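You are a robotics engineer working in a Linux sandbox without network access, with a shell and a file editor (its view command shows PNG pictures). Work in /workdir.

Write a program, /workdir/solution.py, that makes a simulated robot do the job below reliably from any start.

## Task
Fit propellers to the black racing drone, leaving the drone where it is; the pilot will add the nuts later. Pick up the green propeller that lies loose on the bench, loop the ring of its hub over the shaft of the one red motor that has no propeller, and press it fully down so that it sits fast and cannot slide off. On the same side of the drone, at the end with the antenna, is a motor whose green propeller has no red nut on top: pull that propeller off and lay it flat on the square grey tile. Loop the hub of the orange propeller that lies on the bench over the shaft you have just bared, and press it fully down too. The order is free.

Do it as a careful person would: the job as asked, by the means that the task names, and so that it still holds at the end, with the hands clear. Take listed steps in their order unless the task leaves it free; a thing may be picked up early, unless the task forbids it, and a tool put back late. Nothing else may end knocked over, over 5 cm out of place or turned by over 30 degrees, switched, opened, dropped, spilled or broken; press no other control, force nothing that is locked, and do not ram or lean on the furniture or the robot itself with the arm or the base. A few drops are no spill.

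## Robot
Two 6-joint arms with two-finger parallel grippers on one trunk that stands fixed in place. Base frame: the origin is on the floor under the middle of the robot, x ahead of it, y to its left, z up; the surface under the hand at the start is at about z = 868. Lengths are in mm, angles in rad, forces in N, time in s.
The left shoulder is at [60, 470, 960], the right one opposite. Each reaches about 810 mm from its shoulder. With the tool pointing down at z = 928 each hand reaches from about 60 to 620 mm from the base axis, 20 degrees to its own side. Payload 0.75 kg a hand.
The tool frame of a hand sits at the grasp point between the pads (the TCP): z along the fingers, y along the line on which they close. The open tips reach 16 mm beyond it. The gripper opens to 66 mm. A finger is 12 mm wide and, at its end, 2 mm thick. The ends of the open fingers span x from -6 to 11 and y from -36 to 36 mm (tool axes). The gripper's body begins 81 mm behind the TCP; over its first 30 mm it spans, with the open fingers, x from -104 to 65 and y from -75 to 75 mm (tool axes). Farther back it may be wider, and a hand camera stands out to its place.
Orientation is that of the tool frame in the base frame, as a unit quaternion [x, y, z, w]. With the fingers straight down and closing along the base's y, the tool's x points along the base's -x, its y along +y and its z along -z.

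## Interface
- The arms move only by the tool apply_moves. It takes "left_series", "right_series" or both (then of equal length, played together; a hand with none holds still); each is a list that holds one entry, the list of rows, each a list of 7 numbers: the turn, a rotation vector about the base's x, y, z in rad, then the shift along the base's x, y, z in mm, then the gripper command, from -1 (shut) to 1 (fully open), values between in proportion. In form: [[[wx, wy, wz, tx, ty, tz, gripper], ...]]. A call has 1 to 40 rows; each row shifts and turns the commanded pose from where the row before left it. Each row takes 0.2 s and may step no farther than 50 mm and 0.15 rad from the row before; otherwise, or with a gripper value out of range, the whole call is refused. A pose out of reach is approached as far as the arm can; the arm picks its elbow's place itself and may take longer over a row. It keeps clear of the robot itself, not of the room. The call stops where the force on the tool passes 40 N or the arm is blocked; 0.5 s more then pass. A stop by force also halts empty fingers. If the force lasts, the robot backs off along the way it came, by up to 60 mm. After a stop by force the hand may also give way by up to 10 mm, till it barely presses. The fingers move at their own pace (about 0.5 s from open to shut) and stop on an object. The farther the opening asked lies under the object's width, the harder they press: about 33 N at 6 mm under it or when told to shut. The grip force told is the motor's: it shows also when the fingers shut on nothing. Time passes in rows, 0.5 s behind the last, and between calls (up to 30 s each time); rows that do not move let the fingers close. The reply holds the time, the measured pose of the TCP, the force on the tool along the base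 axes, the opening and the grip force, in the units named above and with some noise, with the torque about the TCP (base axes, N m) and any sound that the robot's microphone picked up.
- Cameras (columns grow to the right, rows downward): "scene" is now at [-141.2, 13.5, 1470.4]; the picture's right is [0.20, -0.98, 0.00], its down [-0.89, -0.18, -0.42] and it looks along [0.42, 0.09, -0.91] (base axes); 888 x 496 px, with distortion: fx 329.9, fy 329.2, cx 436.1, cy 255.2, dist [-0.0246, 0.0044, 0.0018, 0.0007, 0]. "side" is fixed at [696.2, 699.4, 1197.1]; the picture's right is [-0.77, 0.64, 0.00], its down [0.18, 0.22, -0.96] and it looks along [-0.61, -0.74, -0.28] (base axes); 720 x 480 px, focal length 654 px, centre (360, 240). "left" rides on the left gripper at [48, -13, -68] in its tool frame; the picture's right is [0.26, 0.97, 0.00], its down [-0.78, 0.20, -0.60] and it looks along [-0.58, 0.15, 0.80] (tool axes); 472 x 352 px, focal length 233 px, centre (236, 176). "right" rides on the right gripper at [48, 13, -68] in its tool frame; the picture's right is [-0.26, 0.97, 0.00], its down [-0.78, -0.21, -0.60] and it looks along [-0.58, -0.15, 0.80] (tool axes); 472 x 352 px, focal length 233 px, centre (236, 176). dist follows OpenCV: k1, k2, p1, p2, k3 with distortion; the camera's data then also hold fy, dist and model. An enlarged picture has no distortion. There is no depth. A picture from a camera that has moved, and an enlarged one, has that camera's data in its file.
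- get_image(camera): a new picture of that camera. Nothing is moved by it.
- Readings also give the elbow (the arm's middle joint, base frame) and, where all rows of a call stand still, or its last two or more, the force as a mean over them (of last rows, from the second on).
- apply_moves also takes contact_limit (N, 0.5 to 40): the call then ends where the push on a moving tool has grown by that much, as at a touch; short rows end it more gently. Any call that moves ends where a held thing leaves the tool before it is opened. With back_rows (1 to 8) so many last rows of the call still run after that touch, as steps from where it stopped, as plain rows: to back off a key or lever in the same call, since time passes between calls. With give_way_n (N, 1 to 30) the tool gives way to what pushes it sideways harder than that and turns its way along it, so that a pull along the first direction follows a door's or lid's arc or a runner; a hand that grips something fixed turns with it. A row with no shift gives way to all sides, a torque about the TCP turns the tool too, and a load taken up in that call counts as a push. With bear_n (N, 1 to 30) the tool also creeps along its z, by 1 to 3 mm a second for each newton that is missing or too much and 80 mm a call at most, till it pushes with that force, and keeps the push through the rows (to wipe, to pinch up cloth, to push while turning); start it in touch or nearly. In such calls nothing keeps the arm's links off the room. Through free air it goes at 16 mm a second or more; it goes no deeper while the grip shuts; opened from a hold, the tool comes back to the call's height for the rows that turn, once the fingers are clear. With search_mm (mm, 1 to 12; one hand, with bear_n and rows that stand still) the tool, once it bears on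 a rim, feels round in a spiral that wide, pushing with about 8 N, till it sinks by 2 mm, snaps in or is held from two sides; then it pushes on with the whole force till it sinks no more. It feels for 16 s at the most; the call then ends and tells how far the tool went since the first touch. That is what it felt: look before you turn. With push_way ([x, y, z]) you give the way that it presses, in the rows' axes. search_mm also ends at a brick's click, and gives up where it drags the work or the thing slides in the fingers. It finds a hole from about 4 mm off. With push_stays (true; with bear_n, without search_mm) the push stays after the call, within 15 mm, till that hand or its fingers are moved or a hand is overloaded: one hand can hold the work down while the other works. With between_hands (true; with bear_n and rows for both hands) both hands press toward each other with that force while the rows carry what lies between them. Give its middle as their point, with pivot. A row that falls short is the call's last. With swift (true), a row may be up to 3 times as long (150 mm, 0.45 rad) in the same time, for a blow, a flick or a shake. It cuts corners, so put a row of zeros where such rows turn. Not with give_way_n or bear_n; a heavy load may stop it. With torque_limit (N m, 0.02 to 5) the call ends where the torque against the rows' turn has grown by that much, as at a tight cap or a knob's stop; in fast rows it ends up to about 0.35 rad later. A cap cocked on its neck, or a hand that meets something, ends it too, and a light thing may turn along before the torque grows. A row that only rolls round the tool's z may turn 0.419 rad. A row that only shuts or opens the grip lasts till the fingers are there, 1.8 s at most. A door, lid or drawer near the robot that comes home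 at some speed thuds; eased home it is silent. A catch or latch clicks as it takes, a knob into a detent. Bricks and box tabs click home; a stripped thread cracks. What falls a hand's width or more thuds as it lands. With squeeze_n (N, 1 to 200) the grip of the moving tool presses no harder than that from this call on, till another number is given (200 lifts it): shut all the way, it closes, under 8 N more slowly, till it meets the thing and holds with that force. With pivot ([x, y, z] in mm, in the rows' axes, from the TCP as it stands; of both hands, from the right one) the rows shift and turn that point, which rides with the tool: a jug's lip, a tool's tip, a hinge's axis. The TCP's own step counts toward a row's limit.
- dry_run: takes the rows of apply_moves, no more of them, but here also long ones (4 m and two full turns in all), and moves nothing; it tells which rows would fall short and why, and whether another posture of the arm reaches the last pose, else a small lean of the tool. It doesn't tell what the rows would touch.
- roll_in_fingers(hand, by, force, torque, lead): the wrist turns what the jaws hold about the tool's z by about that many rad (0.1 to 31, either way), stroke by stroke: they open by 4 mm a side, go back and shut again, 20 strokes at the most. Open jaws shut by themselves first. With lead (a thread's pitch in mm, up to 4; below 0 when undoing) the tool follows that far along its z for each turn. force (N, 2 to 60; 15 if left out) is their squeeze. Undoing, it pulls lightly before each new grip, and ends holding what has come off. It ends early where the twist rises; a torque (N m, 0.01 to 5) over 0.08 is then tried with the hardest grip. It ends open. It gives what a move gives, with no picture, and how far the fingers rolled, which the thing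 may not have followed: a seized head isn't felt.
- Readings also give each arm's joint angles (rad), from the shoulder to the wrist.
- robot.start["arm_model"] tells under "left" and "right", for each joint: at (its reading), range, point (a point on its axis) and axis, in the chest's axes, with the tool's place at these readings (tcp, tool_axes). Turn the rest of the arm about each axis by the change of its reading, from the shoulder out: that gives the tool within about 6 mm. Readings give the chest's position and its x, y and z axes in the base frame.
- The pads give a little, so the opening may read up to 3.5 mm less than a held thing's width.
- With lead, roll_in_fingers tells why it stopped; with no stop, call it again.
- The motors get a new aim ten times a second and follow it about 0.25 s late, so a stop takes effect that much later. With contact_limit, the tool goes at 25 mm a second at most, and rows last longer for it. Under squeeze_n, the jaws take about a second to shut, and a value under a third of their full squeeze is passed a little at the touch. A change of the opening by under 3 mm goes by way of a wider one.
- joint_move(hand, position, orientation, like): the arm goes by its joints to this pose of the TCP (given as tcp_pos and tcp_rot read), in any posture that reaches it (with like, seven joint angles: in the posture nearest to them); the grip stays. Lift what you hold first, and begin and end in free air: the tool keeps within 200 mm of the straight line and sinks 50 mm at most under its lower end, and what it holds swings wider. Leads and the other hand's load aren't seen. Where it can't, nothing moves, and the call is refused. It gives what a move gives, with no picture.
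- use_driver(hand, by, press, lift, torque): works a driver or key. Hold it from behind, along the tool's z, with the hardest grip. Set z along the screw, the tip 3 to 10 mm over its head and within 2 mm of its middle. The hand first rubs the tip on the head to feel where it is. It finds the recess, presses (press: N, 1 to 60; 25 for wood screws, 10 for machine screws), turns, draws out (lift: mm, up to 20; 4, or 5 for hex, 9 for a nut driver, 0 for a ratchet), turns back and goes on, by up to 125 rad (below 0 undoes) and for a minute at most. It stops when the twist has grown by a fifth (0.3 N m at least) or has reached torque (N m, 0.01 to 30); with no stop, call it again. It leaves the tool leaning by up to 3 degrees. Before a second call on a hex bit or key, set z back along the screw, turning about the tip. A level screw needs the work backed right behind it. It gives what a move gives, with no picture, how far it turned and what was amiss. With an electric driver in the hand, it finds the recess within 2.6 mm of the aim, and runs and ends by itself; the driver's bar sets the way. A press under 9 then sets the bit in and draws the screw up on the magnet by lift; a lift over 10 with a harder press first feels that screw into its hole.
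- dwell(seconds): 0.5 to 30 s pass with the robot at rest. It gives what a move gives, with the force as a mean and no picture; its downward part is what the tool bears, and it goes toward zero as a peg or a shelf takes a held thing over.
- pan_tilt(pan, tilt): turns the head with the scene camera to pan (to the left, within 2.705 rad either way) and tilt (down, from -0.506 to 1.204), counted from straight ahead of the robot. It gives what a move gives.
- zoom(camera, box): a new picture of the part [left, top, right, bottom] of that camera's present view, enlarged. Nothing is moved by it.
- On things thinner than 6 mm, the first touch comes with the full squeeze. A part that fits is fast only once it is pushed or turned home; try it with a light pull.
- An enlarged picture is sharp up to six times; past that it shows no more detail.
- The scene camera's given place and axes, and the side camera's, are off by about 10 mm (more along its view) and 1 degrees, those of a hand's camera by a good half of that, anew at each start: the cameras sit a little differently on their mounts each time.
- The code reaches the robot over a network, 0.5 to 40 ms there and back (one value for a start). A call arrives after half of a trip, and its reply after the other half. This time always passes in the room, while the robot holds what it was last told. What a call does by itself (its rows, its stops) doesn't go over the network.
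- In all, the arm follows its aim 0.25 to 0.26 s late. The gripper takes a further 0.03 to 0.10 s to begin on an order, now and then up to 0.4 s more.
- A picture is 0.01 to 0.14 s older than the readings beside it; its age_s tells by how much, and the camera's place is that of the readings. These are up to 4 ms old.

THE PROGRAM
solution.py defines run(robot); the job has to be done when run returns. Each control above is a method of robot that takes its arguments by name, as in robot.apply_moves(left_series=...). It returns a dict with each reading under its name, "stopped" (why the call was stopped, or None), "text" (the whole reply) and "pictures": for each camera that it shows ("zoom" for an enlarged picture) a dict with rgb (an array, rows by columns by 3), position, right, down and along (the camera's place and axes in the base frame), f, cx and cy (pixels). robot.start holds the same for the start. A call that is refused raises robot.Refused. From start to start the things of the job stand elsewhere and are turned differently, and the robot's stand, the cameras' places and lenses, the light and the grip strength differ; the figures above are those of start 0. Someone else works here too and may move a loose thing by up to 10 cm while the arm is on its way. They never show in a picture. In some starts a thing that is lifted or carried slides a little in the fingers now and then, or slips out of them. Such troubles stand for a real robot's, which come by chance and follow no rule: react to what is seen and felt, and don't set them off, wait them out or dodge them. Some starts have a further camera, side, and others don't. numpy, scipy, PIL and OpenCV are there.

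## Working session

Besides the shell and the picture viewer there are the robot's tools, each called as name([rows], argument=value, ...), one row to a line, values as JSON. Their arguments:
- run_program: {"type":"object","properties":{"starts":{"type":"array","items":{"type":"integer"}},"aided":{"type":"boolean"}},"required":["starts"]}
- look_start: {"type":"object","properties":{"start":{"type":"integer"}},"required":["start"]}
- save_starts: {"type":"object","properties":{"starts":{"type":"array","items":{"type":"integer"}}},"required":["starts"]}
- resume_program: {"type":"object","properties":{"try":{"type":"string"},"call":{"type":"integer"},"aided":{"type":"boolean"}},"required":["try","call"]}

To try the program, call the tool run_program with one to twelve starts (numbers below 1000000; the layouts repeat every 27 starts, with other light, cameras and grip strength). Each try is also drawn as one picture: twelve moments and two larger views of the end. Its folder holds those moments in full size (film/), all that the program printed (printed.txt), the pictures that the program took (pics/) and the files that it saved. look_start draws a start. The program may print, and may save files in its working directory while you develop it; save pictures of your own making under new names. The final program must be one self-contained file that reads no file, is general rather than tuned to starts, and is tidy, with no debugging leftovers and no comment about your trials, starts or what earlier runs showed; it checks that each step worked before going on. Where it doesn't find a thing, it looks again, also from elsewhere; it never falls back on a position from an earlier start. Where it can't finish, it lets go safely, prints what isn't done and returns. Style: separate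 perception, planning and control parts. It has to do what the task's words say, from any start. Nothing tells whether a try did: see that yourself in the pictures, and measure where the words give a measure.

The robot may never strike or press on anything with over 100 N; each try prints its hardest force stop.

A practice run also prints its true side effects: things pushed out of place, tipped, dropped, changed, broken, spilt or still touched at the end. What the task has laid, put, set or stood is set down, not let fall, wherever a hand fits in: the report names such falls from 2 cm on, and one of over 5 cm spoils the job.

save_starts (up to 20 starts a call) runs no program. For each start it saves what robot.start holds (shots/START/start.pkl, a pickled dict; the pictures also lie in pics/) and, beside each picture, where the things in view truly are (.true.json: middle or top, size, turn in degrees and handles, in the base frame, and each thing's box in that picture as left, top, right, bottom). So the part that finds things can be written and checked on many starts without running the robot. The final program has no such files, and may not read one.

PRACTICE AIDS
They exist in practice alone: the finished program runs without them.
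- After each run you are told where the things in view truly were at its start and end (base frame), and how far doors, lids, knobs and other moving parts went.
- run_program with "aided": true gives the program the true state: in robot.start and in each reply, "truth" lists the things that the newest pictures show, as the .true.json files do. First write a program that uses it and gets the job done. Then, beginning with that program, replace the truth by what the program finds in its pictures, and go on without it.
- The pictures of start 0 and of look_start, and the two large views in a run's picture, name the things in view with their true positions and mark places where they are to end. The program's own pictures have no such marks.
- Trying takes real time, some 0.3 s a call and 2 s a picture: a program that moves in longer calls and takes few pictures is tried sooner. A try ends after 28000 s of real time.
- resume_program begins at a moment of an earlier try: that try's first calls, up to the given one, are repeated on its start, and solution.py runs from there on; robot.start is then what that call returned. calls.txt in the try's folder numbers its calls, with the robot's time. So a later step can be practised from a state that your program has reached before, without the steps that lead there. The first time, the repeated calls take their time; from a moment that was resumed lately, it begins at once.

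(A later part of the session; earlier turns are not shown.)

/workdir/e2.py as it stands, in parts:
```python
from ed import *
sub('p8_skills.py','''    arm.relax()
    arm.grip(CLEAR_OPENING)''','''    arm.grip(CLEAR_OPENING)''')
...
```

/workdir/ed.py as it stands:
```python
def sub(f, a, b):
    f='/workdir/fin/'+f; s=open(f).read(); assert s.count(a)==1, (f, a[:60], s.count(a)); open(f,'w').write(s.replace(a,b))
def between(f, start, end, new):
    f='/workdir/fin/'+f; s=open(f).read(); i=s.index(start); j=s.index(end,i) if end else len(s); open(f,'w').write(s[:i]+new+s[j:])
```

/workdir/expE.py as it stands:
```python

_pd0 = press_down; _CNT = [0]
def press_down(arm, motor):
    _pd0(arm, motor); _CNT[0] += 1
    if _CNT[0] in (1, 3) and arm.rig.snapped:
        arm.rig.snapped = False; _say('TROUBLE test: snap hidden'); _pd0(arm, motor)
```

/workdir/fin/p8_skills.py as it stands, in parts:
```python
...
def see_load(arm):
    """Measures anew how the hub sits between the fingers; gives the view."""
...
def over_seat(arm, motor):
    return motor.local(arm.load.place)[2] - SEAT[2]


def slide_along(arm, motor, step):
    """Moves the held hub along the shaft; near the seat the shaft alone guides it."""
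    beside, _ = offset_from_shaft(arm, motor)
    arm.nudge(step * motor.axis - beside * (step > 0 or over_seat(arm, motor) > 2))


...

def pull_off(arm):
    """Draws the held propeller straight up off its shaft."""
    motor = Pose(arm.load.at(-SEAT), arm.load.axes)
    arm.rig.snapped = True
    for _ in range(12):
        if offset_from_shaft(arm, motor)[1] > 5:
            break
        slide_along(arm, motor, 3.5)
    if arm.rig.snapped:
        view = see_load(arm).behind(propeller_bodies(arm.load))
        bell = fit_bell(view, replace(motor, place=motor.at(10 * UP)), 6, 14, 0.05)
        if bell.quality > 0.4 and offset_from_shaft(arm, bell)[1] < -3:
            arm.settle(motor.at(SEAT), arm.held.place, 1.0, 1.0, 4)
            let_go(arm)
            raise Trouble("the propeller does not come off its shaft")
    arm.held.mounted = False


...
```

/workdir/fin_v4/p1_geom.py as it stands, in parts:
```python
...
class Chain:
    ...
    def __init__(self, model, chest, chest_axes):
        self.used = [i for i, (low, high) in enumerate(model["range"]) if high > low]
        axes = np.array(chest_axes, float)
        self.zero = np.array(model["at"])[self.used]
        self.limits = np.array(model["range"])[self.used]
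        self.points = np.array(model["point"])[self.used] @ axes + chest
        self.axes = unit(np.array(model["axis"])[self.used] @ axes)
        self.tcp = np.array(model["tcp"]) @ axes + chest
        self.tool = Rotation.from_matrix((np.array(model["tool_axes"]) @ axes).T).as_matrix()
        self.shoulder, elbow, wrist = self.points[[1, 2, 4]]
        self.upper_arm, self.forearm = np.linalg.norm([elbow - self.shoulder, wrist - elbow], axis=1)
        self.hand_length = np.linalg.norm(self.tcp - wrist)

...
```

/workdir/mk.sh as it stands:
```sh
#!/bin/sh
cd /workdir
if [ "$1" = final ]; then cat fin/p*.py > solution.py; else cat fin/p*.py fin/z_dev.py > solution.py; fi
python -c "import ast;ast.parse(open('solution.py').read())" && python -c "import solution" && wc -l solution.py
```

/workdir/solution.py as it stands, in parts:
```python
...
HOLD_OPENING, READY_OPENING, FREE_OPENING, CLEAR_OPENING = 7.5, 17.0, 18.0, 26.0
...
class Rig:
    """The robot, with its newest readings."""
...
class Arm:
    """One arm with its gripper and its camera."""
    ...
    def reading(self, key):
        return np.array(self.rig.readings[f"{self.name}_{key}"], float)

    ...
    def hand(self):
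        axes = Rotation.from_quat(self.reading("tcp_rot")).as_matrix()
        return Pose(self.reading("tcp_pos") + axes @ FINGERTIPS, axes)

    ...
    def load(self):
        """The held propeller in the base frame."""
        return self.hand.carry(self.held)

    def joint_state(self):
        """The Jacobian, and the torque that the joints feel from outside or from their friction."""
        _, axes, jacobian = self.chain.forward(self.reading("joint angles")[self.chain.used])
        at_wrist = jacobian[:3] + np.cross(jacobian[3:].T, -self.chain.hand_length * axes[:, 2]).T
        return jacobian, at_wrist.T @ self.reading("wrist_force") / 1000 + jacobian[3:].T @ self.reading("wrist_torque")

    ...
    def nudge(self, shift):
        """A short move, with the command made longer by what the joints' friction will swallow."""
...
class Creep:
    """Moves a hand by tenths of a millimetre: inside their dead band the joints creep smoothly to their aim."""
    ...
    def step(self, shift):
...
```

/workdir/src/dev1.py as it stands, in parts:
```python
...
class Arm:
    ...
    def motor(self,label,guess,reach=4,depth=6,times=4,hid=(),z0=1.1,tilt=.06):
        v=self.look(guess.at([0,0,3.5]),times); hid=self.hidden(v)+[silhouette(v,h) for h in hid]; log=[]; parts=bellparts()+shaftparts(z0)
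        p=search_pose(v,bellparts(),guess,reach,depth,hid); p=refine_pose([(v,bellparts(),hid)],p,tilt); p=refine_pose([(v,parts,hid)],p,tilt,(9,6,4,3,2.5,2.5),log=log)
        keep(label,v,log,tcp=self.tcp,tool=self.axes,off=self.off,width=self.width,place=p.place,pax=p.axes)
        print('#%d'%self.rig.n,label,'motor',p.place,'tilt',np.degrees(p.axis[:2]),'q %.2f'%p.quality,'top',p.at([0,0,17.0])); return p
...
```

run_program(starts=[4,22], aided=true)

```text
start 4: the program ran to its end; ended at 1097 s after 675 calls; force stops 0; side effects: none; picture: runs/037_start4/film.png
truly, at the start (base frame, mm): front left motor middle [183.0, 89.0, 889.0], turned to -0.0 degrees (shut 0.0, open 360.0); rear left propeller middle [310.0, -25.0, 901.0], turned -90.0 degrees; fireproof tile middle [299.0, 375.0, 871.0], turned -90.0 degrees; rear left motor middle [298.0, -30.0, 889.0], turned to -0.0 degrees (shut 0.0, open 360.0); drone antenna middle [404.0, 40.0, 940.0], turned -135.0 degrees; racing drone middle [321.0, 99.0, 887.0], turned -135.0 degrees; rear right propeller nut middle [448.0, 112.0, 908.0], turned -90.0 degrees; front right propeller nut middle [357.0, 244.0, 905.0], turned -85.0 degrees; front right propeller middle [350.0, 255.0, 899.0], turned -85.0 degrees; rear right propeller middle [447.0, 97.0, 901.0], turned -90.0 degrees; front right motor middle [345.0, 239.0, 890.0], turned to -0.0 degrees (shut 0.0, open 360.0); rear right motor middle [448.0, 112.0, 889.0], turned to -0.0 degrees (shut 0.0, open 360.0); drone battery socket middle [396.0, 11.0, 889.0], turned to -0.0 degrees (shut 0.0, open 25.0); tape wad middle [485.0, 151.0, 871.0], turned -90.0 degrees; front left propeller middle [305.0, -172.0, 873.0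], turned -30.0 degrees; sanding sponge middle [529.0, 215.0, 881.0]
truly, at the end (base frame, mm): front left motor middle [186.0, 90.0, 889.0], turned to -21.2 degrees (shut 0.0, open 360.0); rear left propeller middle [311.0, 395.0, 879.0], turned -40.0 degrees; fireproof tile middle [299.0, 375.0, 871.0], turned -90.0 degrees; rear left motor middle [300.0, -30.0, 889.0], turned to -45.5 degrees (shut 0.0, open 360.0); front right propeller nut middle [362.0, 243.0, 905.0], turned -86.0 degrees; front right propeller middle [354.0, 255.0, 899.0], turned -86.0 degrees; front right motor middle [350.0, 239.0, 890.0], turned to -0.0 degrees (shut 0.0, open 360.0); rear right propeller nut middle [451.0, 110.0, 908.0], turned -91.0 degrees; pencil middle [420.0, 460.0, 872.0], turned -30.0 degrees; racing drone middle [324.0, 99.0, 887.0], turned -135.0 degrees; rear right propeller middle [449.0, 96.0, 901.0], turned -91.0 degrees; drone antenna middle [406.0, 39.0, 940.0], turned -135.0 degrees; tape measure middle [504.0, -196.0, 881.0], turned -114.0 degrees; tape measure hook middle [517.0, -216.0, 881.0], slid to -0.0 (shut 0.0, open 50.0); rear right motor middle [451.0, 110.0, 889.0], turned to -0.0 degrees (shut 0.0, open 360.0); plywood strip middle [452.0, -134.0, 877.0], turned -117.0 degrees
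truly, parts that move: front left motor turns from 0 (shut) to 360 (open) degrees: -0 at the start, -21.2 to 3.9 on the way, -21.2 at the end; rear left motor turns from 0 (shut) to 360 (open) degrees: -0 at the start, -45.6 to -0 on the way, -45.5 at the end; front right motor turns from 0 (shut) to 360 (open) degrees: -0 at the start, -0 to -0 on the way, -0 at the end; rear right motor turns from 0 (shut) to 360 (open) degrees: -0 at the start, -0 to -0 on the way, -0 at the end; drone battery socket turns from 0 (shut) to 25 (open) degrees: -0 at the start, -0.3 to -0 on the way, -0.3 at the end; tape measure hook slides from 0 (shut) to 50 (open) mm: -0 at the start, -0 to -0 on the way, -0 at the end; kitchen scale tare button slides from 0 (shut) to 2 (open) mm: -0 at the start, -0 to -0 on the way, -0 at the end
The propeller of the rear motor is laid on the tile.
The green propeller is fitted.
The orange propeller is fitted.
END t=1092 calls 675 cpu 56
#86 heard: pop; #243 heard: snap; #243 TROUBLE test: snap hidden; #382 heard: pop; #384 heard: snap; #657 heard: snap; #659 heard: pop; #660 heard: snap

start 22: the program ran to its end; ended at 893 s after 591 calls; force stops 0; side effects: none; picture: runs/037_start22/film.png
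truly, at the start (base frame, mm): front left motor middle [283.0, 89.0, 889.0], turned to -0.0 degrees (shut 0.0, open 360.0); rear left propeller middle [410.0, -25.0, 901.0], turned -90.0 degrees; fireproof tile middle [399.0, 375.0, 871.0], turned -90.0 degrees; rear left motor middle [398.0, -30.0, 889.0], turned to -0.0 degrees (shut 0.0, open 360.0); racing drone middle [421.0, 99.0, 887.0], turned -135.0 degrees; front left propeller middle [405.0, -172.0, 873.0], turned -30.0 degrees; drone antenna middle [504.0, 41.0, 940.0], turned -135.0 degrees; front right propeller middle [450.0, 255.0, 899.0], turned -85.0 degrees; front right propeller nut middle [457.0, 244.0, 905.0], turned -85.0 degrees; front right motor middle [445.0, 239.0, 890.0], turned to -0.0 degrees (shut 0.0, open 360.0); drone battery socket middle [496.0, 11.0, 889.0], turned to -0.0 degrees (shut 0.0, open 25.0); rear right propeller nut middle [548.0, 112.0, 908.0], turned -90.0 degrees; rear right propeller middle [547.0, 98.0, 901.0], turned -90.0 degrees; rear right motor middle [548.0, 112.0, 889.0], turned to -0.0 degrees (shut 0.0, open 360.0); anticlockwise spare propeller middle [439.0, -285.0, 873.0], turned -90.0 degrees; plywood strip middle [552.0, -133.0, 877.0], turned -117.0 degrees
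truly, at the end (base frame, mm): front left motor middle [292.0, 84.0, 889.0], turned to -7.9 degrees (shut 0.0, open 360.0); rear left propeller middle [411.0, 385.0, 879.0], turned -41.0 degrees; fireproof tile middle [399.0, 375.0, 871.0], turned -90.0 degrees; rear left motor middle [414.0, -28.0, 889.0], turned to 12.4 degrees (shut 0.0, open 360.0); front right propeller nut middle [457.0, 248.0, 905.0], turned -82.0 degrees; front right propeller middle [449.0, 259.0, 899.0], turned -82.0 degrees; front right motor middle [445.0, 243.0, 890.0], turned to -0.0 degrees (shut 0.0, open 360.0); front left propeller middle [295.0, 95.0, 901.0], turned 11.0 degrees; racing drone middle [429.0, 102.0, 887.0], turned -131.0 degrees; pencil middle [520.0, 460.0, 872.0], turned -30.0 degrees; anticlockwise spare propeller middle [407.0, -38.0, 901.0], turned -60.0 degrees; rear right propeller nut middle [555.0, 122.0, 908.0], turned -86.0 degrees; drone antenna middle [515.0, 48.0, 940.0], turned -131.0 degrees; rear right propeller middle [555.0, 107.0, 901.0], turned -87.0 degrees; rear right motor middle [555.0, 122.0, 889.0], turned to 0.3 degrees (shut 0.0, open 360.0); plywood strip middle [552.0, -133.0, 877.0], turned -117.0 degrees
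truly, parts that move: front left motor turns from 0 (shut) to 360 (open) degrees: -0 at the start, -9.5 to 17.2 on the way, -7.9 at the end; rear left motor turns from 0 (shut) to 360 (open) degrees: -0 at the start, -2 to 12.4 on the way, 12.4 at the end; front right motor turns from 0 (shut) to 360 (open) degrees: -0 at the start, -0 to -0 on the way, -0 at the end; drone battery socket turns from 0 (shut) to 25 (open) degrees: -0 at the start, -0.3 to -0 on the way, -0.3 at the end; rear right motor turns from 0 (shut) to 360 (open) degrees: -0 at the start, -0 to 0.3 on the way, 0.3 at the end; kitchen scale tare button slides from 0 (shut) to 2 (open) mm: -0 at the start, -0 to -0 on the way, -0 at the end; tape measure hook slides from 0 (shut) to 50 (open) mm: -0 at the start, -0 to -0 on the way, -0 at the end
The propeller of the rear motor is laid on the tile.
The green propeller is fitted.
The orange propeller is fitted.
END t=886 calls 591 cpu 57
#75 heard: pop; #239 heard: snap; #239 TROUBLE test: snap hidden; #337 STOP stopped in row 6 (left hand): the held thing left the tool; the comman; #337 TROUBLE the left arm was stopped: stopped in row 6 (left hand): the ; #378 heard: pop; #380 heard: snap; #573 heard: snap
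```

```bash
cd /workdir && awk -F'[# ]' '($2>=236 && $2<=272)||($2>=374 && $2<=388)' runs/037_start4/log.txt | grep -v "hub \[" | sed 's/  */ /g' | cut -c1-110; echo ======; awk -F'[# ]' '($2>=232 && $2<=268)||($2>=326 && $2<=340)' runs/037_start22/log.txt | grep -v "hub \[" | sed 's/  */ /g'| cut -c1-110
```

```text
#236 load err [0.66 0.13 0.93] tilt [29.9 0.4] w 11.9 30.3
#236 ring moved [ 0.35 -0.1 -0. ] q 0.93
#236 beside [0.34 0.04] above -3.3
#236 PRESS_HOME t=342 front left mot [183. 90. 889.] rear left prop [311. 395. 879.] rear left moto [297. -30.
#237 nudge [-0.4 -0. -2.5] got [-0.2 0.1 -1.7] F [-0.4 9. 4.6]
#238 nudge [-0.2 -0.1 -2.5] got [ 0.2 0.3 -1.1] F [-0.1 5.1 5.2]
#239 nudge [-0.3 -0.4 -2.5] got [ 0.1 -0.2 -2.7] F [0. 6.5 6.1]
#240 nudge [-0.5 -0.2 -2.5] got [ 0.1 -0.2 -2.2] F [0.4 6.4 7.1]
#241 nudge [-0.6 -0. -2.5] got [-0. 0.1 -1.9] F [0.5 3.8 6.8]
#242 nudge [-0.6 -0.1 -2.5] got [ 0.1 -0.5 -2.7] F [ 0.2 -2.6 4.3]
#243 heard: snap
#243 nudge [-0. 0. -2.5] got [ 0. 0.6 -2.3] F [-0.1 7.5 7.7]
#243 TROUBLE test: snap hidden
#244 nudge [-0. 0. -2.5] got [-0. 0.4 -0.2] F [0.1 2.5 6.7]
#245 nudge [-0. 0. -2.5] got [-0.1 0.3 -0.8] F [-1.9 -2.2 5.8]
#246 nudge [-0. 0. -2.5] got [ 0.3 1.1 -0.2] F [-1. 3.6 7.7]
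#247 nudge [-0. 0. -2.5] got [ 0.2 0.3 -0.6] F [-1.8 4.2 9.8]
#248 nudge [-0. 0. -2.5] got [-0.2 0.3 -2.2] F [-1.1 3.5 8.3]
#249 nudge [-0. 0. -2.5] got [-0.6 -0. -3.1] F [-3.6 -4. 6.4]
#250 nudge [-0.3 -2.6 3. ] got [ 1.5 -3.5 2.8] F [ -1.9 -10.1 -4.6]
#251 nudge [-1.8 1.1 3. ] got [ 0.4 -0.2 2. ] F [ 1.3 -8. -4.6]
#252 nudge [-0. 0. -2.5] got [-0.7 1.3 -0.6] F [ 1.8 14.3 3.8]
#253 nudge [-0. 0. -2.5] got [-0.3 0.8 -1. ] F [0.6 9.9 5.6]
#254 nudge [-0. 0. -2.5] got [-0.5 0.3 -2.4] F [-2.5 7.2 6. ]
#255 nudge [-0.7 -1.3 3. ] got [ 0.8 -2. 2.6] F [ -2.1 -10. -3.5]
#256 nudge [-1.6 0.7 3. ] got [ 0.1 -0.3 1.7] F [ 1.5 -9.1 -4.1]
#257 nudge [-0. 0. -2.5] got [-0.8 2.2 0.5] F [ 1.2 11.3 4.5]
#258 nudge [-0. 0. -2.5] got [-0.3 1.3 -0.2] F [-0.2 3.9 6.7]
#259 nudge [-0. 0. -2.5] got [ 0. 0.5 -0.1] F [-0.9 8.3 6.4]
#260 nudge [-0. 0. -2.5] got [ 0.2 0.5 -0.6] F [-0.5 6. 8.3]
#260 LET_GO t=384 front left mot [184. 93. 884.] rear left prop [311. 395. 879.] rear left moto [294. -30. 889
#261 grip 18.0 17.8 0.8
#262 nudge [0.4 0.1 2.8] got [ 0.2 -1.4 -0.5] F [ -2.4 -16.4 -1.5]
#263 grip 26.0 25.9 0.1
#264 nudge [0.5 1.2 7.8] got [ 1.3 1.3 10.5] F [ -2. -16.1 -2.5]
#265 nudge [-0.5 -0.4 9.3] got [-0.2 0.3 11.4] F [-0.3 -7.4 -7.3]
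#266 travel right [ 181. 92. 1043.] miss [-1.4 3.8 2.1] rot 0.7
#267 travel right [ 330. -300. 1120.] miss [-0.6 0.4 13.2] rot 1.4
#269 props ['green', True] {} (181,98 0.69) (447,110 0.63)
#269 props ['green', True] {} 
#269 props ['green', False] {} (308,398 0.77)
#269 props ['green', False] {} 
#269 FIND_PROPELLER t=398 front left mot [184. 95. 889.] rear left prop [311. 395. 879.] rear left moto [292. 
#270 travel left [152. 133. 983.] miss [-1.6 1.9 1.7] rot 0.6
#375 creep [-0. -0.1 -0.5] z 900.6
#376 creep [-0. -0.1 -0.5] z 900.5
#377 creep [ 0. -0. -0.4] z 900.4
#378 creep [ 0.1 0.1 -0.4] z 900.4
#379 creep [ 0.1 0.1 -0.4] z 900.3
#381 SUNK [-0.2 -0.18 0.33]
#382 heard: pop
#382 grip 7.5 11.9 23.8
#383 load err [ 0.48 -0.07 0.82] tilt [28.6 1.3] w 11.9 23.8
#383 PRESS_HOME t=606 front left mot [184. 94. 889.] rear left prop [311. 395. 879.] rear left moto [293. -30.
#384 heard: snap
#384 nudge [ 0.2 0.1 -2.5] got [-0.1 -1.7 -1. ] F [-2.1 -2.4 10.2]
#385 nudge [ 0.1 0. -1.5] got [ 0.6 -0. -1.2] F [-0.2 0.1 7.1]
#385 LET_GO t=610 front left mot [185. 93. 887.] rear left prop [311. 395. 879.] rear left moto [296. -30. 889
#386 grip 18.0 17.8 0.6
#387 nudge [-1.1 -1.2 4.1] got [-1.9 1. 1.4] F [-1.5 9.4 -4.7]
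#388 grip 26.0 25.9 0.2
======
#232 load err [0.82 0.19 0.57] tilt [29.6 -2.6] w 12.0 24.3
#232 ring moved [-0.05 -0.1 0. ] q 0.86
#232 beside [-0.02 -0.13] above -3.2
#232 PRESS_HOME t=330 front left mot [283. 90. 889.] rear left prop [411. 385. 879.] rear left moto [397. -30.
#233 nudge [ 0.1 0.1 -2.5] got [ 0.5 0.1 -2.1] F [-2.7 -5.3 0. ]
#234 nudge [-0.3 -0.1 -2.5] got [ 0.1 -0.2 -2.8] F [1.1 5.6 5.8]
#235 nudge [-0.3 0. -2.5] got [-0. 0.8 -1.2] F [-0.3 3.9 6.3]
#236 nudge [-0.3 -0.7 -2.5] got [-0.2 -0.6 -2.3] F [0.8 3.8 5.2]
#237 nudge [ 0. -0.1 -2.5] got [ 0.2 0.9 -1.6] F [0. 0.9 5.8]
#238 nudge [-0.2 -1.1 -2.5] got [ 0.2 -1. -2.4] F [-0.4 2.8 4.8]
#239 heard: snap
#239 nudge [ 0.1 -0. -2.5] got [-0.1 0.1 -2.6] F [0.7 6.7 5.8]
#239 TROUBLE test: snap hidden
#240 nudge [ 0.1 -0. -2.5] got [ 0.1 0.2 -0.2] F [-2.2 -2.7 6.2]
#241 nudge [ 0.1 -0. -2.5] got [ 0.4 0.4 -0.5] F [-0.3 2.6 8.4]
#242 nudge [ 0.1 -0. -2.5] got [ 0. 0.3 -1.8] F [-3.2 -1.9 6.7]
#243 nudge [ 0.1 -0. -2.5] got [-0. 0.2 -1.9] F [-2.3 -1. 7.1]
#244 nudge [ 0.1 -0. -2.5] got [-0.1 0.2 -1.4] F [-2.3 1.6 8.4]
#245 nudge [-0.5 -1.6 3. ] got [ 1.3 -2.5 3.3] F [ -4. -12. -1.]
#246 nudge [-1.9 1. 2.9] got [0.8 0.4 3.2] F [ -2.8 -15. -1.7]
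#247 nudge [ 0.1 -0. -2.5] got [-0.7 1.5 -0.9] F [3.5 8.5 6.2]
#248 nudge [ 0.1 -0. -2.5] got [-0. 0.2 -1. ] F [0.6 6.2 6.6]
#249 nudge [ 0.1 -0. -2.5] got [ 0.1 0.5 -0.1] F [-0.5 3.9 6.9]
#250 nudge [ 0.1 -0. -2.5] got [-0.3 0. -0.1] F [-1.9 1.3 6.8]
#251 nudge [ 0.1 -0. -2.5] got [ 0.2 0.3 -0.3] F [-2.9 -2.7 6.4]
#252 nudge [ 0.1 -0. -2.5] got [ 0.3 0.9 -1.1] F [-2.8 -3.5 6.3]
#253 nudge [ 0.1 -0. -2.5] got [-0.2 0.2 -2.4] F [-2.7 -2.2 6.3]
#254 nudge [-2.1 -3.2 3. ] got [ 1. -3.3 5.7] F [ 1.1 -2.1 -1.9]
#255 nudge [ 0.1 -0. -2.5] got [-0.2 1.1 -0.8] F [ 3.2 13.2 2.8]
#256 nudge [ 0.1 -0. -2.5] got [ 0.3 0.9 -0.5] F [1.4 8. 4.7]
#257 nudge [ 0.1 -0. -2.5] got [-0.1 0.4 -1.4] F [0.9 8. 6.8]
#258 nudge [ 0.1 -0. -2.5] got [-0.3 -0.1 -1.5] F [-0.6 2.5 5.6]
#259 nudge [ 0.1 -0. -2.5] got [-0.3 0.4 -0.9] F [0.1 5.8 8.3]
#260 nudge [ 0.1 -0. -2.5] got [-0. 0.3 -0.3] F [-0.9 4. 8.2]
#260 LET_GO t=378 front left mot [286. 91. 882.] rear left prop [411. 385. 879.] rear left moto [399. -30. 889
#261 grip 18.0 18.2 0.4
#262 nudge [-1.4 0.7 3.7] got [ 1. -0.1 4.1] F [ -5.3 -17.6 -0.1]
#263 grip 26.0 26.0 0.1
#264 nudge [-3. 0.3 4.2] got [-4.4 -1.2 1.1] F [ -2.4 -12.2 -3.8]
#265 nudge [ 1.2 1.3 15.1] got [ 0.5 2.6 18.8] F [-1.8 -7. -7.4]
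#266 travel right [ 281. 94. 1043.] miss [1.5 2.1 0.7] rot 0.4
#267 travel right [ 330. -300. 1120.] miss [-0.2 2.3 15.4] rot 1.7
#326 creep [ 0.1 -0. -0.5] z 903.3
#327 creep [ 0.2 -0.1 -0.4] z 903.4
#328 creep [ 0. -0. -0.4] z 903.3
#330 creep [ 0. 0. -0.5] z 903.1
#331 SUNK [ 0.05 -0.13 0.44]
#332 grip 7.5 12.0 20.3
#333 load err [0.78 0.1 0.75] tilt [29. 0.2] w 12.0 20.3
#333 PRESS_HOME t=502 front left mot [287. 94. 889.] rear left prop [411. 385. 879.] rear left moto [397. -30.
#334 nudge [ 0. -0.1 -2.5] got [ 0.6 -1.6 -0. ] F [ 1. -1.6 8.6]
#335 nudge [ 0. -0.1 -2.5] got [-0.7 -0.9 -1.9] F [-2.4 1.1 6.9]
#336 nudge [ 0. -0.1 -2.5] got [-0.1 -1.4 -0.6] F [ 1.3 -1.1 7.9]
#337 STOP stopped in row 6 (left hand): the held thing left the tool; the comman
#337 TROUBLE the left arm was stopped: stopped in row 6 (left hand): the 
#338 grip 26.0 26.4 0.1
#339 nudge [ 0. 0. 15.] got [-0.4 -0.7 13.1] F [ -0.7 -1. -10.1]
#340 travel left [ 284. 91. 1043.] miss [ 3.7 -0.3 0. ] rot 0.5
```

```bash
cd /workdir && python - <<'E'
from ed import *
between('p8_skills.py','def press_down(','def pull_off','''def press_down(arm, motor):
    """Presses the hub down the shaft until it snaps on, sinks no more or is well past where its seat should be."""
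    heights = [over_seat(arm, motor)]
    while not arm.rig.snapped and heights[-1] > -3.5 and len(heights) < 16:
        slide_along(arm, motor, -2.5)
        heights.append(over_seat(arm, motor))
        if len(heights) > 5 and heights[-6] - heights[-1] < 1.0:
            break


def press_home(arm, motor):
    """Presses the hub on until it is heard to snap, and a little more; a hub that stays silent is eased up again."""
    press_down(arm, motor)
    for _ in range(2):
        if not arm.rig.snapped:
            see_load(arm)
            for _ in range(6):
                if over_seat(arm, motor) < 4:
                    slide_along(arm, motor, 3.0)
            press_down(arm, motor)
    if arm.rig.snapped:
        arm.nudge(-1.5 * motor.axis)


''')
sub('p1_geom.py','''        self.limits = np.array(model["range"])[self.used]
''','')
E
./mk.sh && cat expE.py >> solution.py
```

```text
1923 solution.py
```

run_program(starts=[8,23], aided=true)

```text
start 8: the program ran to its end; ended at 671 s after 448 calls; force stops 0; side effects: none; picture: runs/038_start8/film.png
truly, at the start (base frame, mm): front left motor middle [183.0, 89.0, 889.0], turned to -0.0 degrees (shut 0.0, open 360.0); rear left propeller middle [310.0, -25.0, 901.0], turned -90.0 degrees; fireproof tile middle [299.0, 375.0, 871.0], turned -90.0 degrees; rear left motor middle [298.0, -30.0, 889.0], turned to -0.0 degrees (shut 0.0, open 360.0); front left propeller middle [305.0, -172.0, 873.0], turned -30.0 degrees; drone antenna middle [404.0, 40.0, 940.0], turned -135.0 degrees; front right propeller nut middle [357.0, 244.0, 905.0], turned -85.0 degrees; front right propeller middle [350.0, 255.0, 899.0], turned -85.0 degrees; front right motor middle [345.0,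 239.0, 890.0], turned to -0.0 degrees (shut 0.0, open 360.0); drone battery socket middle [396.0, 11.0, 889.0], turned to -0.0 degrees (shut 0.0, open 25.0); racing drone middle [321.0, 99.0, 887.0], turned -135.0 degrees; rear right propeller nut middle [448.0, 112.0, 908.0], turned -90.0 degrees; rear right propeller middle [447.0, 97.0, 901.0], turned -90.0 degrees; plywood strip middle [452.0, -134.0, 877.0], turned -117.0 degrees; rear right motor middle [448.0, 112.0, 889.0], turned to -0.0 degrees (shut 0.0, open 360.0); anticlockwise spare propeller middle [339.0, -285.0, 873.0], turned -90.0 degrees
truly, at the end (base frame, mm): front left motor middle [187.0, 81.0, 889.0], turned to -17.1 degrees (shut 0.0, open 360.0); rear left propeller middle [312.0, 393.0, 879.0], turned -42.0 degrees; fireproof tile middle [299.0, 375.0, 871.0], turned -90.0 degrees; rear left motor middle [308.0, -32.0, 889.0], turned to -19.4 degrees (shut 0.0, open 360.0); front right propeller nut middle [352.0, 244.0, 905.0], turned -82.0 degrees; front right propeller middle [344.0, 256.0, 899.0], turned -82.0 degrees; front right motor middle [341.0, 239.0, 890.0], turned to -0.0 degrees (shut 0.0, open 360.0); rear right propeller nut middle [450.0, 118.0, 908.0], turned -87.0 degrees; rear right propeller middle [449.0, 103.0, 901.0], turned -87.0 degrees; pencil middle [420.0, 460.0, 872.0], turned -30.0 degrees; racing drone middle [324.0, 98.0, 887.0], turned -132.0 degrees; drone antenna middle [410.0, 44.0, 940.0], turned -132.0 degrees; rear right motor middle [450.0, 118.0, 889.0], turned to 0.0 degrees (shut 0.0, open 360.0); sanding sponge middle [529.0, 215.0, 881.0]; tape wad middle [485.0, 151.0, 871.0], turned -90.0 degrees; tape measure middle [504.0, -196.0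, 881.0], turned -114.0 degrees
truly, parts that move: front left motor turns from 0 (shut) to 360 (open) degrees: -0 at the start, -18.2 to -0 on the way, -17.1 at the end; rear left motor turns from 0 (shut) to 360 (open) degrees: -0 at the start, -19.4 to -0 on the way, -19.4 at the end; front right motor turns from 0 (shut) to 360 (open) degrees: -0 at the start, -0 to -0 on the way, -0 at the end; drone battery socket turns from 0 (shut) to 25 (open) degrees: -0 at the start, -0.3 to -0 on the way, -0.3 at the end; rear right motor turns from 0 (shut) to 360 (open) degrees: -0 at the start, -0 to -0 on the way, 0 at the end; tape measure hook slides from 0 (shut) to 50 (open) mm: -0 at the start, -0 to -0 on the way, -0 at the end; kitchen scale tare button slides from 0 (shut) to 2 (open) mm: -0 at the start, -0 to -0 on the way, -0 at the end
The propeller of the rear motor is laid on the tile.
The green propeller is fitted.
The orange propeller is fitted.
END t=665 calls 448 cpu 46
#75 heard: pop; #258 heard: snap; #258 TROUBLE test: snap hidden; #264 heard: pop; #270 heard: snap; #413 heard: snap; #413 TROUBLE test: snap hidden; #420 heard: pop; #430 heard: snap

start 23: the program ran to its end; ended at 1298 s after 776 calls; force stops 0; side effects: none; picture: runs/038_start23/film.png
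truly, at the start (base frame, mm): front left motor middle [233.0, 89.0, 889.0], turned to -0.0 degrees (shut 0.0, open 360.0); rear left propeller middle [360.0, -25.0, 901.0], turned -90.0 degrees; fireproof tile middle [349.0, 375.0, 871.0], turned -90.0 degrees; rear left motor middle [348.0, -30.0, 889.0], turned to -0.0 degrees (shut 0.0, open 360.0); racing drone middle [371.0, 99.0, 887.0], turned -135.0 degrees; drone antenna middle [454.0, 41.0, 940.0], turned -135.0 degrees; front left propeller middle [355.0, -172.0, 873.0], turned -30.0 degrees; front right propeller nut middle [407.0, 244.0, 905.0], turned -85.0 degrees; front right propeller middle [400.0, 255.0, 899.0], turned -85.0 degrees; front right motor middle [395.0, 239.0, 890.0], turned to -0.0 degrees (shut 0.0, open 360.0); drone battery socket middle [446.0, 11.0, 889.0], turned to -0.0 degrees (shut 0.0, open 25.0); rear right propeller nut middle [498.0, 112.0, 908.0], turned -90.0 degrees; rear right propeller middle [497.0, 98.0, 901.0], turned -90.0 degrees; rear right motor middle [498.0, 112.0, 889.0], turned to -0.0 degrees (shut 0.0, open 360.0); anticlockwise spare propeller middle [389.0, -285.0, 873.0], turned -90.0 degrees; tape wad middle [535.0, 152.0, 871.0], turned -90.0 degrees
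truly, at the end (base frame, mm): front left motor middle [239.0, 84.0, 889.0], turned to -32.4 degrees (shut 0.0, open 360.0); rear left propeller middle [362.0, 378.0, 879.0], turned -52.0 degrees; fireproof tile middle [349.0, 375.0, 871.0], turned -90.0 degrees; rear left motor middle [360.0, -28.0, 889.0], turned to 3.2 degrees (shut 0.0, open 360.0); front right propeller nut middle [405.0, 248.0, 905.0], turned -83.0 degrees; front right propeller middle [397.0, 259.0, 899.0], turned -83.0 degrees; front right motor middle [394.0, 243.0, 890.0], turned to -0.0 degrees (shut 0.0, open 360.0); racing drone middle [377.0, 101.0, 887.0], turned -132.0 degrees; front left propeller middle [239.0, 97.0, 901.0], turned 26.0 degrees; pencil middle [470.0, 460.0, 872.0], turned -30.0 degrees; rear right propeller nut middle [502.0, 121.0, 908.0], turned -87.0 degrees; rear right propeller middle [502.0, 106.0, 901.0], turned -87.0 degrees; drone antenna middle [462.0, 47.0, 940.0], turned -132.0 degrees; rear right motor middle [502.0, 121.0, 889.0], turned to -0.0 degrees (shut 0.0, open 360.0); sanding sponge middle [578.0, 216.0, 881.0]; tape wad middle [535.0, 152.0, 871.0], turned -90.0 degrees
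truly, parts that move: front left motor turns from 0 (shut) to 360 (open) degrees: -0 at the start, -32.4 to -0 on the way, -32.4 at the end; rear left motor turns from 0 (shut) to 360 (open) degrees: -0 at the start, -18.7 to 3.2 on the way, 3.2 at the end; front right motor turns from 0 (shut) to 360 (open) degrees: -0 at the start, -0 to -0 on the way, -0 at the end; drone battery socket turns from 0 (shut) to 25 (open) degrees: -0 at the start, -0.3 to -0 on the way, -0.3 at the end; rear right motor turns from 0 (shut) to 360 (open) degrees: -0 at the start, -0 to -0 on the way, -0 at the end; kitchen scale tare button slides from 0 (shut) to 2 (open) mm: -0 at the start, -0 to -0 on the way, -0 at the end; tape measure hook slides from 0 (shut) to 50 (open) mm: -0 at the start, -0 to -0 on the way, -0 at the end
The propeller of the rear motor is laid on the tile.
The green propeller is fitted.
The orange propeller is fitted.
END t=1291 calls 776 cpu 64
#82 heard: pop; #293 heard: snap; #293 TROUBLE test: snap hidden; #297 heard: pop; #303 heard: snap; #743 heard: snap; #743 TROUBLE test: snap hidden; #750 heard: pop; #758 heard: snap
```

```bash
cd /workdir && for s in 8 23; do grep -E "^#[0-9]+ [A-Z_]+ t=|SUNK|TROUBLE|swivel" runs/038_start$s/log.txt | sed -E 's/front left mot (\[[^]]*\]).*rear left moto (\[[^]]*\]).*/F\1 R\2/' | sed 's/  */ /g' | cut -c1-90; echo; done
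```

```text
#23 MEASURE_TILE t=20 F[183. 89. 889.] R[298. -30. 889.]
#30 FIND_PROPELLER t=28 F[183. 89. 889.] R[298. -30. 889.]
#34 GRASP t=31 F[183. 89. 889.] R[298. -30. 889.]
#34 swivel 9 [38. 22.] room -4
#37 swivel 10 [37. 22.] room -1
#43 SINK_ROUND_HUB t=42 F[183. 89. 889.] R[298. -30. 889.]
#72 SUNK [0.09 0.15 0.37]
#74 PULL_OFF t=99 F[184. 88. 889.] R[299. -31. 889.]
#81 LIFT t=111 F[182. 89. 889.] R[296. -31. 889.]
#83 CARRY_TO_TILE t=113 F[182. 89. 889.] R[296. -31. 889.]
#89 SET_DOWN t=122 F[182. 89. 889.] R[296. -31. 889.]
#98 LET_GO t=136 F[182. 89. 889.] R[296. -31. 889.]
#118 MEASURE_MOTOR t=157 F[182. 89. 889.] R[296. -31. 889.]
#121 FIND_PROPELLER t=160 F[182. 89. 889.] R[296. -31. 889.]
#126 GRASP t=162 F[182. 89. 889.] R[296. -31. 889.]
#126 swivel -55 [ 48. -97.] room 27
#129 swivel -56 [ 47. -100.] room 25
#134 SINK_ROUND_HUB t=172 F[182. 89. 889.] R[296. -31. 889.]
#167 SUNK [ 0.12 -0.16 0.49]
#169 LIFT t=235 F[182. 89. 889.] R[296. -31. 889.]
#172 CARRY_TOWARD t=239 F[182. 89. 889.] R[296. -31. 889.]
#175 FIND_MOTOR t=242 F[182. 89. 889.] R[296. -31. 889.]
#178 APPROACH_SHAFT t=245 F[182. 89. 889.] R[296. -31. 889.]
#185 LOOP_OVER_SHAFT t=254 F[182. 89. 889.] R[296. -31. 889.]
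#250 PRESS_HOME t=368 F[182. 89. 889.] R[296. -31. 889.]
#258 TROUBLE test: snap hidden
#271 LET_GO t=402 F[184. 89. 888.] R[299. -30. 889.]
#284 MEASURE_MOTOR t=416 F[184. 89. 889.] R[300. -29. 889.]
#287 FIND_PROPELLER t=420 F[184. 89. 889.] R[300. -29. 889.]
#292 GRASP t=422 F[184. 89. 889.] R[300. -29. 889.]
#292 swivel -25 [ 27. -69.] room 25
#295 swivel -25 [ 25. -75.] room 23
#300 SINK_ROUND_HUB t=431 F[184. 89. 889.] R[300. -29. 889.]
#340 SUNK [-0.18 -0.25 0.54]
#342 LIFT t=509 F[184. 89. 889.] R[300. -29. 889.]
#345 CARRY_TOWARD t=513 F[184. 89. 889.] R[300. -29. 889.]
#348 FIND_MOTOR t=516 F[184. 89. 889.] R[300. -29. 889.]
#351 APPROACH_SHAFT t=518 F[184. 89. 889.] R[300. -29. 889.]
#358 LOOP_OVER_SHAFT t=527 F[184. 89. 889.] R[300. -29. 889.]
#407 PRESS_HOME t=613 F[184. 89. 889.] R[300. -29. 889.]
#413 TROUBLE test: snap hidden
#431 LET_GO t=653 F[186. 86. 889.] R[304. -30. 889.]

#23 MEASURE_TILE t=21 F[233. 89. 889.] R[348. -30. 889.]
#30 FIND_PROPELLER t=29 F[233. 89. 889.] R[348. -30. 889.]
#34 GRASP t=32 F[233. 89. 889.] R[348. -30. 889.]
#34 swivel 10 [38. 18.] room -4
#37 swivel 10 [39. 19.] room -4
#44 SINK_ROUND_HUB t=44 F[233. 89. 889.] R[348. -30. 889.]
#79 SUNK [-0.14 -0.02 0.29]
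#81 PULL_OFF t=113 F[233. 88. 889.] R[349. -30. 889.]
#88 LIFT t=125 F[233. 89. 889.] R[348. -30. 889.]
#91 CARRY_TO_TILE t=128 F[233. 89. 889.] R[348. -30. 889.]
#97 SET_DOWN t=138 F[233. 89. 889.] R[348. -30. 889.]
#107 LET_GO t=153 F[233. 89. 889.] R[348. -30. 889.]
#127 MEASURE_MOTOR t=176 F[233. 89. 889.] R[348. -30. 889.]
#130 FIND_PROPELLER t=179 F[233. 89. 889.] R[348. -30. 889.]
#135 GRASP t=182 F[233. 89. 889.] R[348. -30. 889.]
#135 swivel -48 [ 45. -88.] room 27
#138 swivel -48 [ 44. -92.] room 24
#143 SINK_ROUND_HUB t=190 F[233. 89. 889.] R[348. -30. 889.]
#175 SUNK [-0.18 0.07 0.32]
#177 LIFT t=252 F[233. 89. 889.] R[348. -30. 889.]
#180 CARRY_TOWARD t=255 F[233. 89. 889.] R[348. -30. 889.]
#183 FIND_MOTOR t=258 F[233. 89. 889.] R[348. -30. 889.]
#187 APPROACH_SHAFT t=263 F[233. 89. 889.] R[348. -30. 889.]
#196 LOOP_OVER_SHAFT t=276 F[233. 89. 889.] R[348. -30. 889.]
#285 PRESS_HOME t=434 F[233. 89. 889.] R[348. -30. 889.]
#293 TROUBLE test: snap hidden
#304 LET_GO t=465 F[235. 88. 887.] R[353. -28. 889.]
#317 MEASURE_MOTOR t=479 F[237. 88. 889.] R[355. -28. 889.]
#320 FIND_PROPELLER t=483 F[237. 88. 889.] R[355. -28. 889.]
#325 GRASP t=486 F[237. 88. 889.] R[355. -28. 889.]
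#325 swivel -19 [ 24. -53.] room 27
#328 swivel -19 [ 22. -61.] room 23
#334 SINK_ROUND_HUB t=497 F[237. 88. 889.] R[355. -28. 889.]
#455 SUNK [ 0.19 -0.29 3.66]
#456 swivel -20 [ 26. -63.] room 24
#459 swivel -19 [ 25. -63.] room 22
#465 SINK_ROUND_HUB t=748 F[237. 88. 889.] R[355. -28. 889.]
#586 SUNK [-0.01 -0.04 5.36]
#587 swivel -20 [ 25. -62.] room 24
#590 swivel -19 [ 24. -63.] room 22
#596 SINK_ROUND_HUB t=998 F[237. 88. 889.] R[355. -28. 889.]
#635 SUNK [0.34 0.02 0.51]
#637 LIFT t=1074 F[237. 88. 889.] R[355. -28. 889.]
#640 CARRY_TOWARD t=1078 F[237. 88. 889.] R[355. -28. 889.]
#643 FIND_MOTOR t=1082 F[237. 88. 889.] R[355. -28. 889.]
#646 APPROACH_SHAFT t=1084 F[237. 88. 889.] R[355. -28. 889.]
#652 LOOP_OVER_SHAFT t=1091 F[237. 88. 889.] R[355. -28. 889.]
#737 PRESS_HOME t=1242 F[237. 88. 889.] R[355. -28. 889.]
#743 TROUBLE test: snap hidden
#759 LET_GO t=1279 F[239. 85. 889.] R[360. -28. 889.]
```

```bash
cd /workdir && awk -F'[# ]' '($2>=325 && $2<=400)' runs/038_start23/log.txt | sed 's/  */ /g' | cut -c1-100 | awk 'NR<22 || NR%2==0'; echo ...;  awk -F'[# ]' '($2>=459 && $2<=520)' runs/038_start23/log.txt | sed 's/  */ /g' | cut -c1-100 | awk 'NR<14 || NR%2==0'
```

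```text
#325 GRASP t=486 front left mot [237. 88. 889.] rear left prop [362. 378. 879.] rear left moto [355.
#325 swivel -19 [ 24. -53.] room 27
#326 travel right [ 406. -275. 919.] miss [-0.6 -1.9 -3. ] rot 0.7
#327 hub [ 398.92 -273.06 869.95] tilt [-2.8 -0.5] q 0.64
#328 blades 65.0 sense 1 q 0.88
#328 swivel -19 [ 22. -61.] room 23
#329 travel right [ 398. -273. 896.] miss [ 1.6 -2.4 -0.5] rot 0.0
#330 hub [ 396.58 -270.19 870.87] tilt [-3. 1.] q 0.57
#331 nudge [-3.6 5.8 -6.5] got [-3.1 5.8 -7.4] F [ 1.3 -0.3 5.7]
#332 hub [ 396.56 -269.61 871.05] tilt [-3.2 1.5] q 0.67
#333 nudge [-0.1 0.6 -7.4] got [ 0.5 0.8 -8.9] F [0.8 2. 6.7]
#334 nudge [-0.6 -0.2 1.5] got [-3.5 -1.3 -1.2] F [-3.7 -3.9 -6.9]
#334 SINK_ROUND_HUB t=497 front left mot [237. 88. 889.] rear left prop [362. 378. 879.] rear left m
#335 hub [ 395.99 -268.96 871.36] tilt [-2.8 1.8] q 0.65
#336 creep [1.5 1. 0. ] z 879.0
#337 creep [1. 0.8 0. ] z 879.8
#338 creep [ 0.7 0.6 -0.4] z 880.7
#339 creep [ 0.3 0.4 -0.4] z 881.2
#340 creep [-0.2 0.4 -0.5] z 881.4
#341 hub [ 396.41 -269.14 871.11] tilt [-2.9 1.7] q 0.69
#342 creep [-0.1 0.3 -0.5] z 881.6
#343 creep [ 0. 0.1 -0.5] z 881.7
#345 creep [-0. 0.2 -0.5] z 881.9
#347 hub [ 396.2 -269.15 871.04] tilt [-3.1 1.7] q 0.67
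#349 creep [-0.4 -0.1 -0.5] z 882.2
#351 creep [-0.2 -0. -0.5] z 882.1
#353 hub [ 396.38 -268.97 871.07] tilt [-3. 1.6] q 0.69
#355 creep [-0. 0. -0.5] z 882.4
#357 creep [-0. 0.1 -0.5] z 882.7
#359 hub [ 396.48 -268.83 871.26] tilt [-3.1 1.9] q 0.69
#361 creep [ 0.3 -0.2 -0.4] z 882.6
#363 creep [ 0.1 -0. -0.4] z 882.7
#365 hub [ 396.49 -269.17 871.14] tilt [-3.3 1.9] q 0.69
#367 creep [-0.1 -0. -0.5] z 882.3
#369 creep [ 0.1 0.2 -0.5] z 882.2
#371 hub [ 396.27 -268.77 871.21] tilt [-3.2 1.6] q 0.68
#373 creep [-0.1 0.3 -0.5] z 882.6
#375 creep [-0.3 0.1 -0.5] z 882.6
#377 hub [ 396.3 -268.79 871.28] tilt [-3.2 1.8] q 0.69
#379 creep [-0.1 -0. -0.5] z 882.3
#381 creep [ 0.1 0.1 -0.4] z 882.0
#383 hub [ 396.25 -268.71 871.12] tilt [-3.1 1.7] q 0.70
#385 creep [ 0.1 0.1 -0.4] z 881.8
#387 creep [-0. 0.1 -0.5] z 881.7
#389 hub [ 396.35 -268.87 871.21] tilt [-2.9 1.7] q 0.69
#391 creep [ 0. 0.2 -0.5] z 881.3
#393 creep [-0.2 0.2 -0.5] z 881.4
#395 hub [ 396.34 -268.84 871.15] tilt [-3. 1.7] q 0.69
#397 creep [-0.1 -0.1 -0.5] z 880.9
#399 creep [ 0.3 0.1 -0.4] z 880.6
...
#459 blades 64.9 sense 1 q 0.80
#459 swivel -19 [ 25. -63.] room 22
#460 travel right [ 399. -270. 894.] miss [ 0.4 -0. 1.4] rot 0.6
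#461 hub [ 397.34 -269.96 871.48] tilt [-3.1 1.5] q 0.68
#462 nudge [-2.8 0.5 -6. ] got [-1.6 -0.3 -8.2] F [2.3 1.3 7.1]
#463 hub [ 396.62 -268.92 871.18] tilt [-3.1 1.5] q 0.65
#464 nudge [-1.5 1.6 -6.6] got [-0.1 2.6 -7.6] F [2.2 2. 7.7]
#465 nudge [-1.4 -1.1 1. ] got [-3.1 -0.9 0.9] F [ -2. -1.5 -10.8]
#465 SINK_ROUND_HUB t=748 front left mot [237. 88. 889.] rear left prop [362. 378. 879.] rear left m
#466 hub [ 396.9 -269.14 871.71] tilt [-2.8 1.6] q 0.73
#467 creep [ 1.3 -0.2 -0.4] z 881.9
#468 creep [ 0.8 -0.5 -0.4] z 882.5
#469 creep [ 0.7 -0.5 -0.4] z 883.0
#470 creep [ 0.5 -0.5 -0.4] z 883.4
#472 hub [ 397.07 -269.11 871.39] tilt [-3.2 1.7] q 0.71
#474 creep [-0.1 -0.2 -0.4] z 883.8
#476 creep [-0.2 -0. -0.5] z 884.3
#478 hub [ 396.99 -269.18 871.46] tilt [-3.4 1.6] q 0.70
#480 creep [-0. 0.2 -0.5] z 884.2
#482 creep [ 0.1 0.2 -0.5] z 884.4
#484 hub [ 396.87 -269.12 871.5 ] tilt [-3.1 1.3] q 0.69
#486 creep [-0. 0.2 -0.5] z 884.6
#488 creep [ 0. -0. -0.5] z 884.7
#490 hub [ 396.72 -269.02 871.68] tilt [-2.8 1.4] q 0.71
#492 creep [ 0.1 0.1 -0.4] z 884.8
#494 creep [ 0.1 0.1 -0.4] z 885.0
#496 hub [ 396.82 -269.01 871.59] tilt [-2.9 1.3] q 0.69
#498 creep [ 0.1 -0.1 -0.4] z 885.2
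#500 creep [-0. 0. -0.5] z 885.2
#502 hub [ 396.7 -269.02 871.6 ] tilt [-3.4 1.5] q 0.69
#504 creep [-0.3 0.1 -0.5] z 885.2
#506 creep [ 0. 0.1 -0.5] z 885.1
#508 hub [ 396.79 -269.08 871.64] tilt [-3.7 1.6] q 0.70
#510 creep [-0. 0. -0.5] z 885.3
#512 creep [-0.1 0.1 -0.5] z 884.9
#514 hub [ 396.82 -268.86 871.62] tilt [-3.7 1.5] q 0.69
#516 creep [-0.1 -0. -0.5] z 885.0
#518 creep [-0. -0.1 -0.5] z 884.8
#520 hub [ 396.68 -268.92 871.69] tilt [-3.4 1.5] q 0.69
```

```bash
cd /workdir && ls shots; sed -n 330,345p runs/038_start23/calls.txt | cut -c1-200; cat cr.py | head -40
```

```text
0
1
10
11
12
13
14
15
16
17
18
19
2
20
21
22
23
24
25
26
27
28
29
3
30
31
32
33
34
35
36
37
38
39
4
5
6
7
8
9
330 491.5 s zoom
331 493.4 s apply_moves
332 493.4 s zoom
333 495.3 s apply_moves
334 497.1 s apply_moves
335 497.1 s zoom
336 499.7 s apply_moves
337 502.0 s apply_moves
338 504.4 s apply_moves
339 506.7 s apply_moves
340 509.1 s apply_moves
341 509.1 s zoom
342 511.8 s apply_moves
343 514.1 s apply_moves
344 516.5 s apply_moves
345 518.8 s apply_moves
import sys,re
for r in sys.argv[1:]:
    out=''
    for l in open(f'/workdir/runs/{r}/log.txt'):
        if 'LOOP_OVER' in l: out+='\n'+r[4:]+' '+l.split()[0]+': '
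        m=re.search(r'beside \[\s*(\S+)\s+(\S+?)\s*\] above (\S+)',l)
        if m: out+='%s|%.1f '%(m[3],(float(m[1])**2+float(m[2])**2)**.5)
        m=re.search(r'ring moved \[(.*)\] q (\S+)',l)
        if m: a=[float(x) for x in m[1].split()]; out+='[%.1f q%s] '%((a[0]**2+a[1]**2)**.5,m[2][1:])
    print(out)
```

save_starts(starts=[23])

```text
shots/23: start.pkl, pics/000_scene.true.json, pics/000_right.true.json, pics/000_left.true.json, pics/000_side.true.json
```

```bash
cd /workdir && cat > expF.py <<'E'

def _exp(robot):
    now = robot.start; st = pickle.load(open('/workdir/shots/23/start.pkl', 'rb'))
    class R:
        start = st; Refused = robot.Refused
        def __getattr__(s, n): return getattr(robot, n)
    rig = Rig(R()); rig.readings = now; _RIG[0] = rig; arm = rig.arms[1]; arm.opening = READY_OPENING
    c = Creep(arm); goal = arm.hand.place + [2.5, 1.7, 0]; rec = []
    _play = arm.play; cmd = []
    arm.play = lambda steps: (cmd.append(steps[0][3:]), _play(steps))
    J = arm.joint_state()[0]; print('J', J[:3].round(0)); print('inv', (np.linalg.pinv(J)[:, :3] * 1e3).round(1))
    for k in range(24):
        q = arm.reading('joint angles')[arm.chain.used]
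        miss = goal - arm.hand.place
        c.step(np.r_[0.6 * miss[:2], -0.45 * (k > 1)])
        print(k, cmd[-1], 'z %.1f' % arm.hand.place[2], 'lead', (c.lead * 1e3).round(0), 'felt', (-arm.joint_state()[1] / Arm.STIFFNESS * 1e3).round(0), 'dq', ((arm.reading('joint angles')[arm.chain.used] - q) * 1e3).round(0))
_run = _exp
E
./mk.sh && cat expF.py >> solution.py
```

```text
1923 solution.py
```

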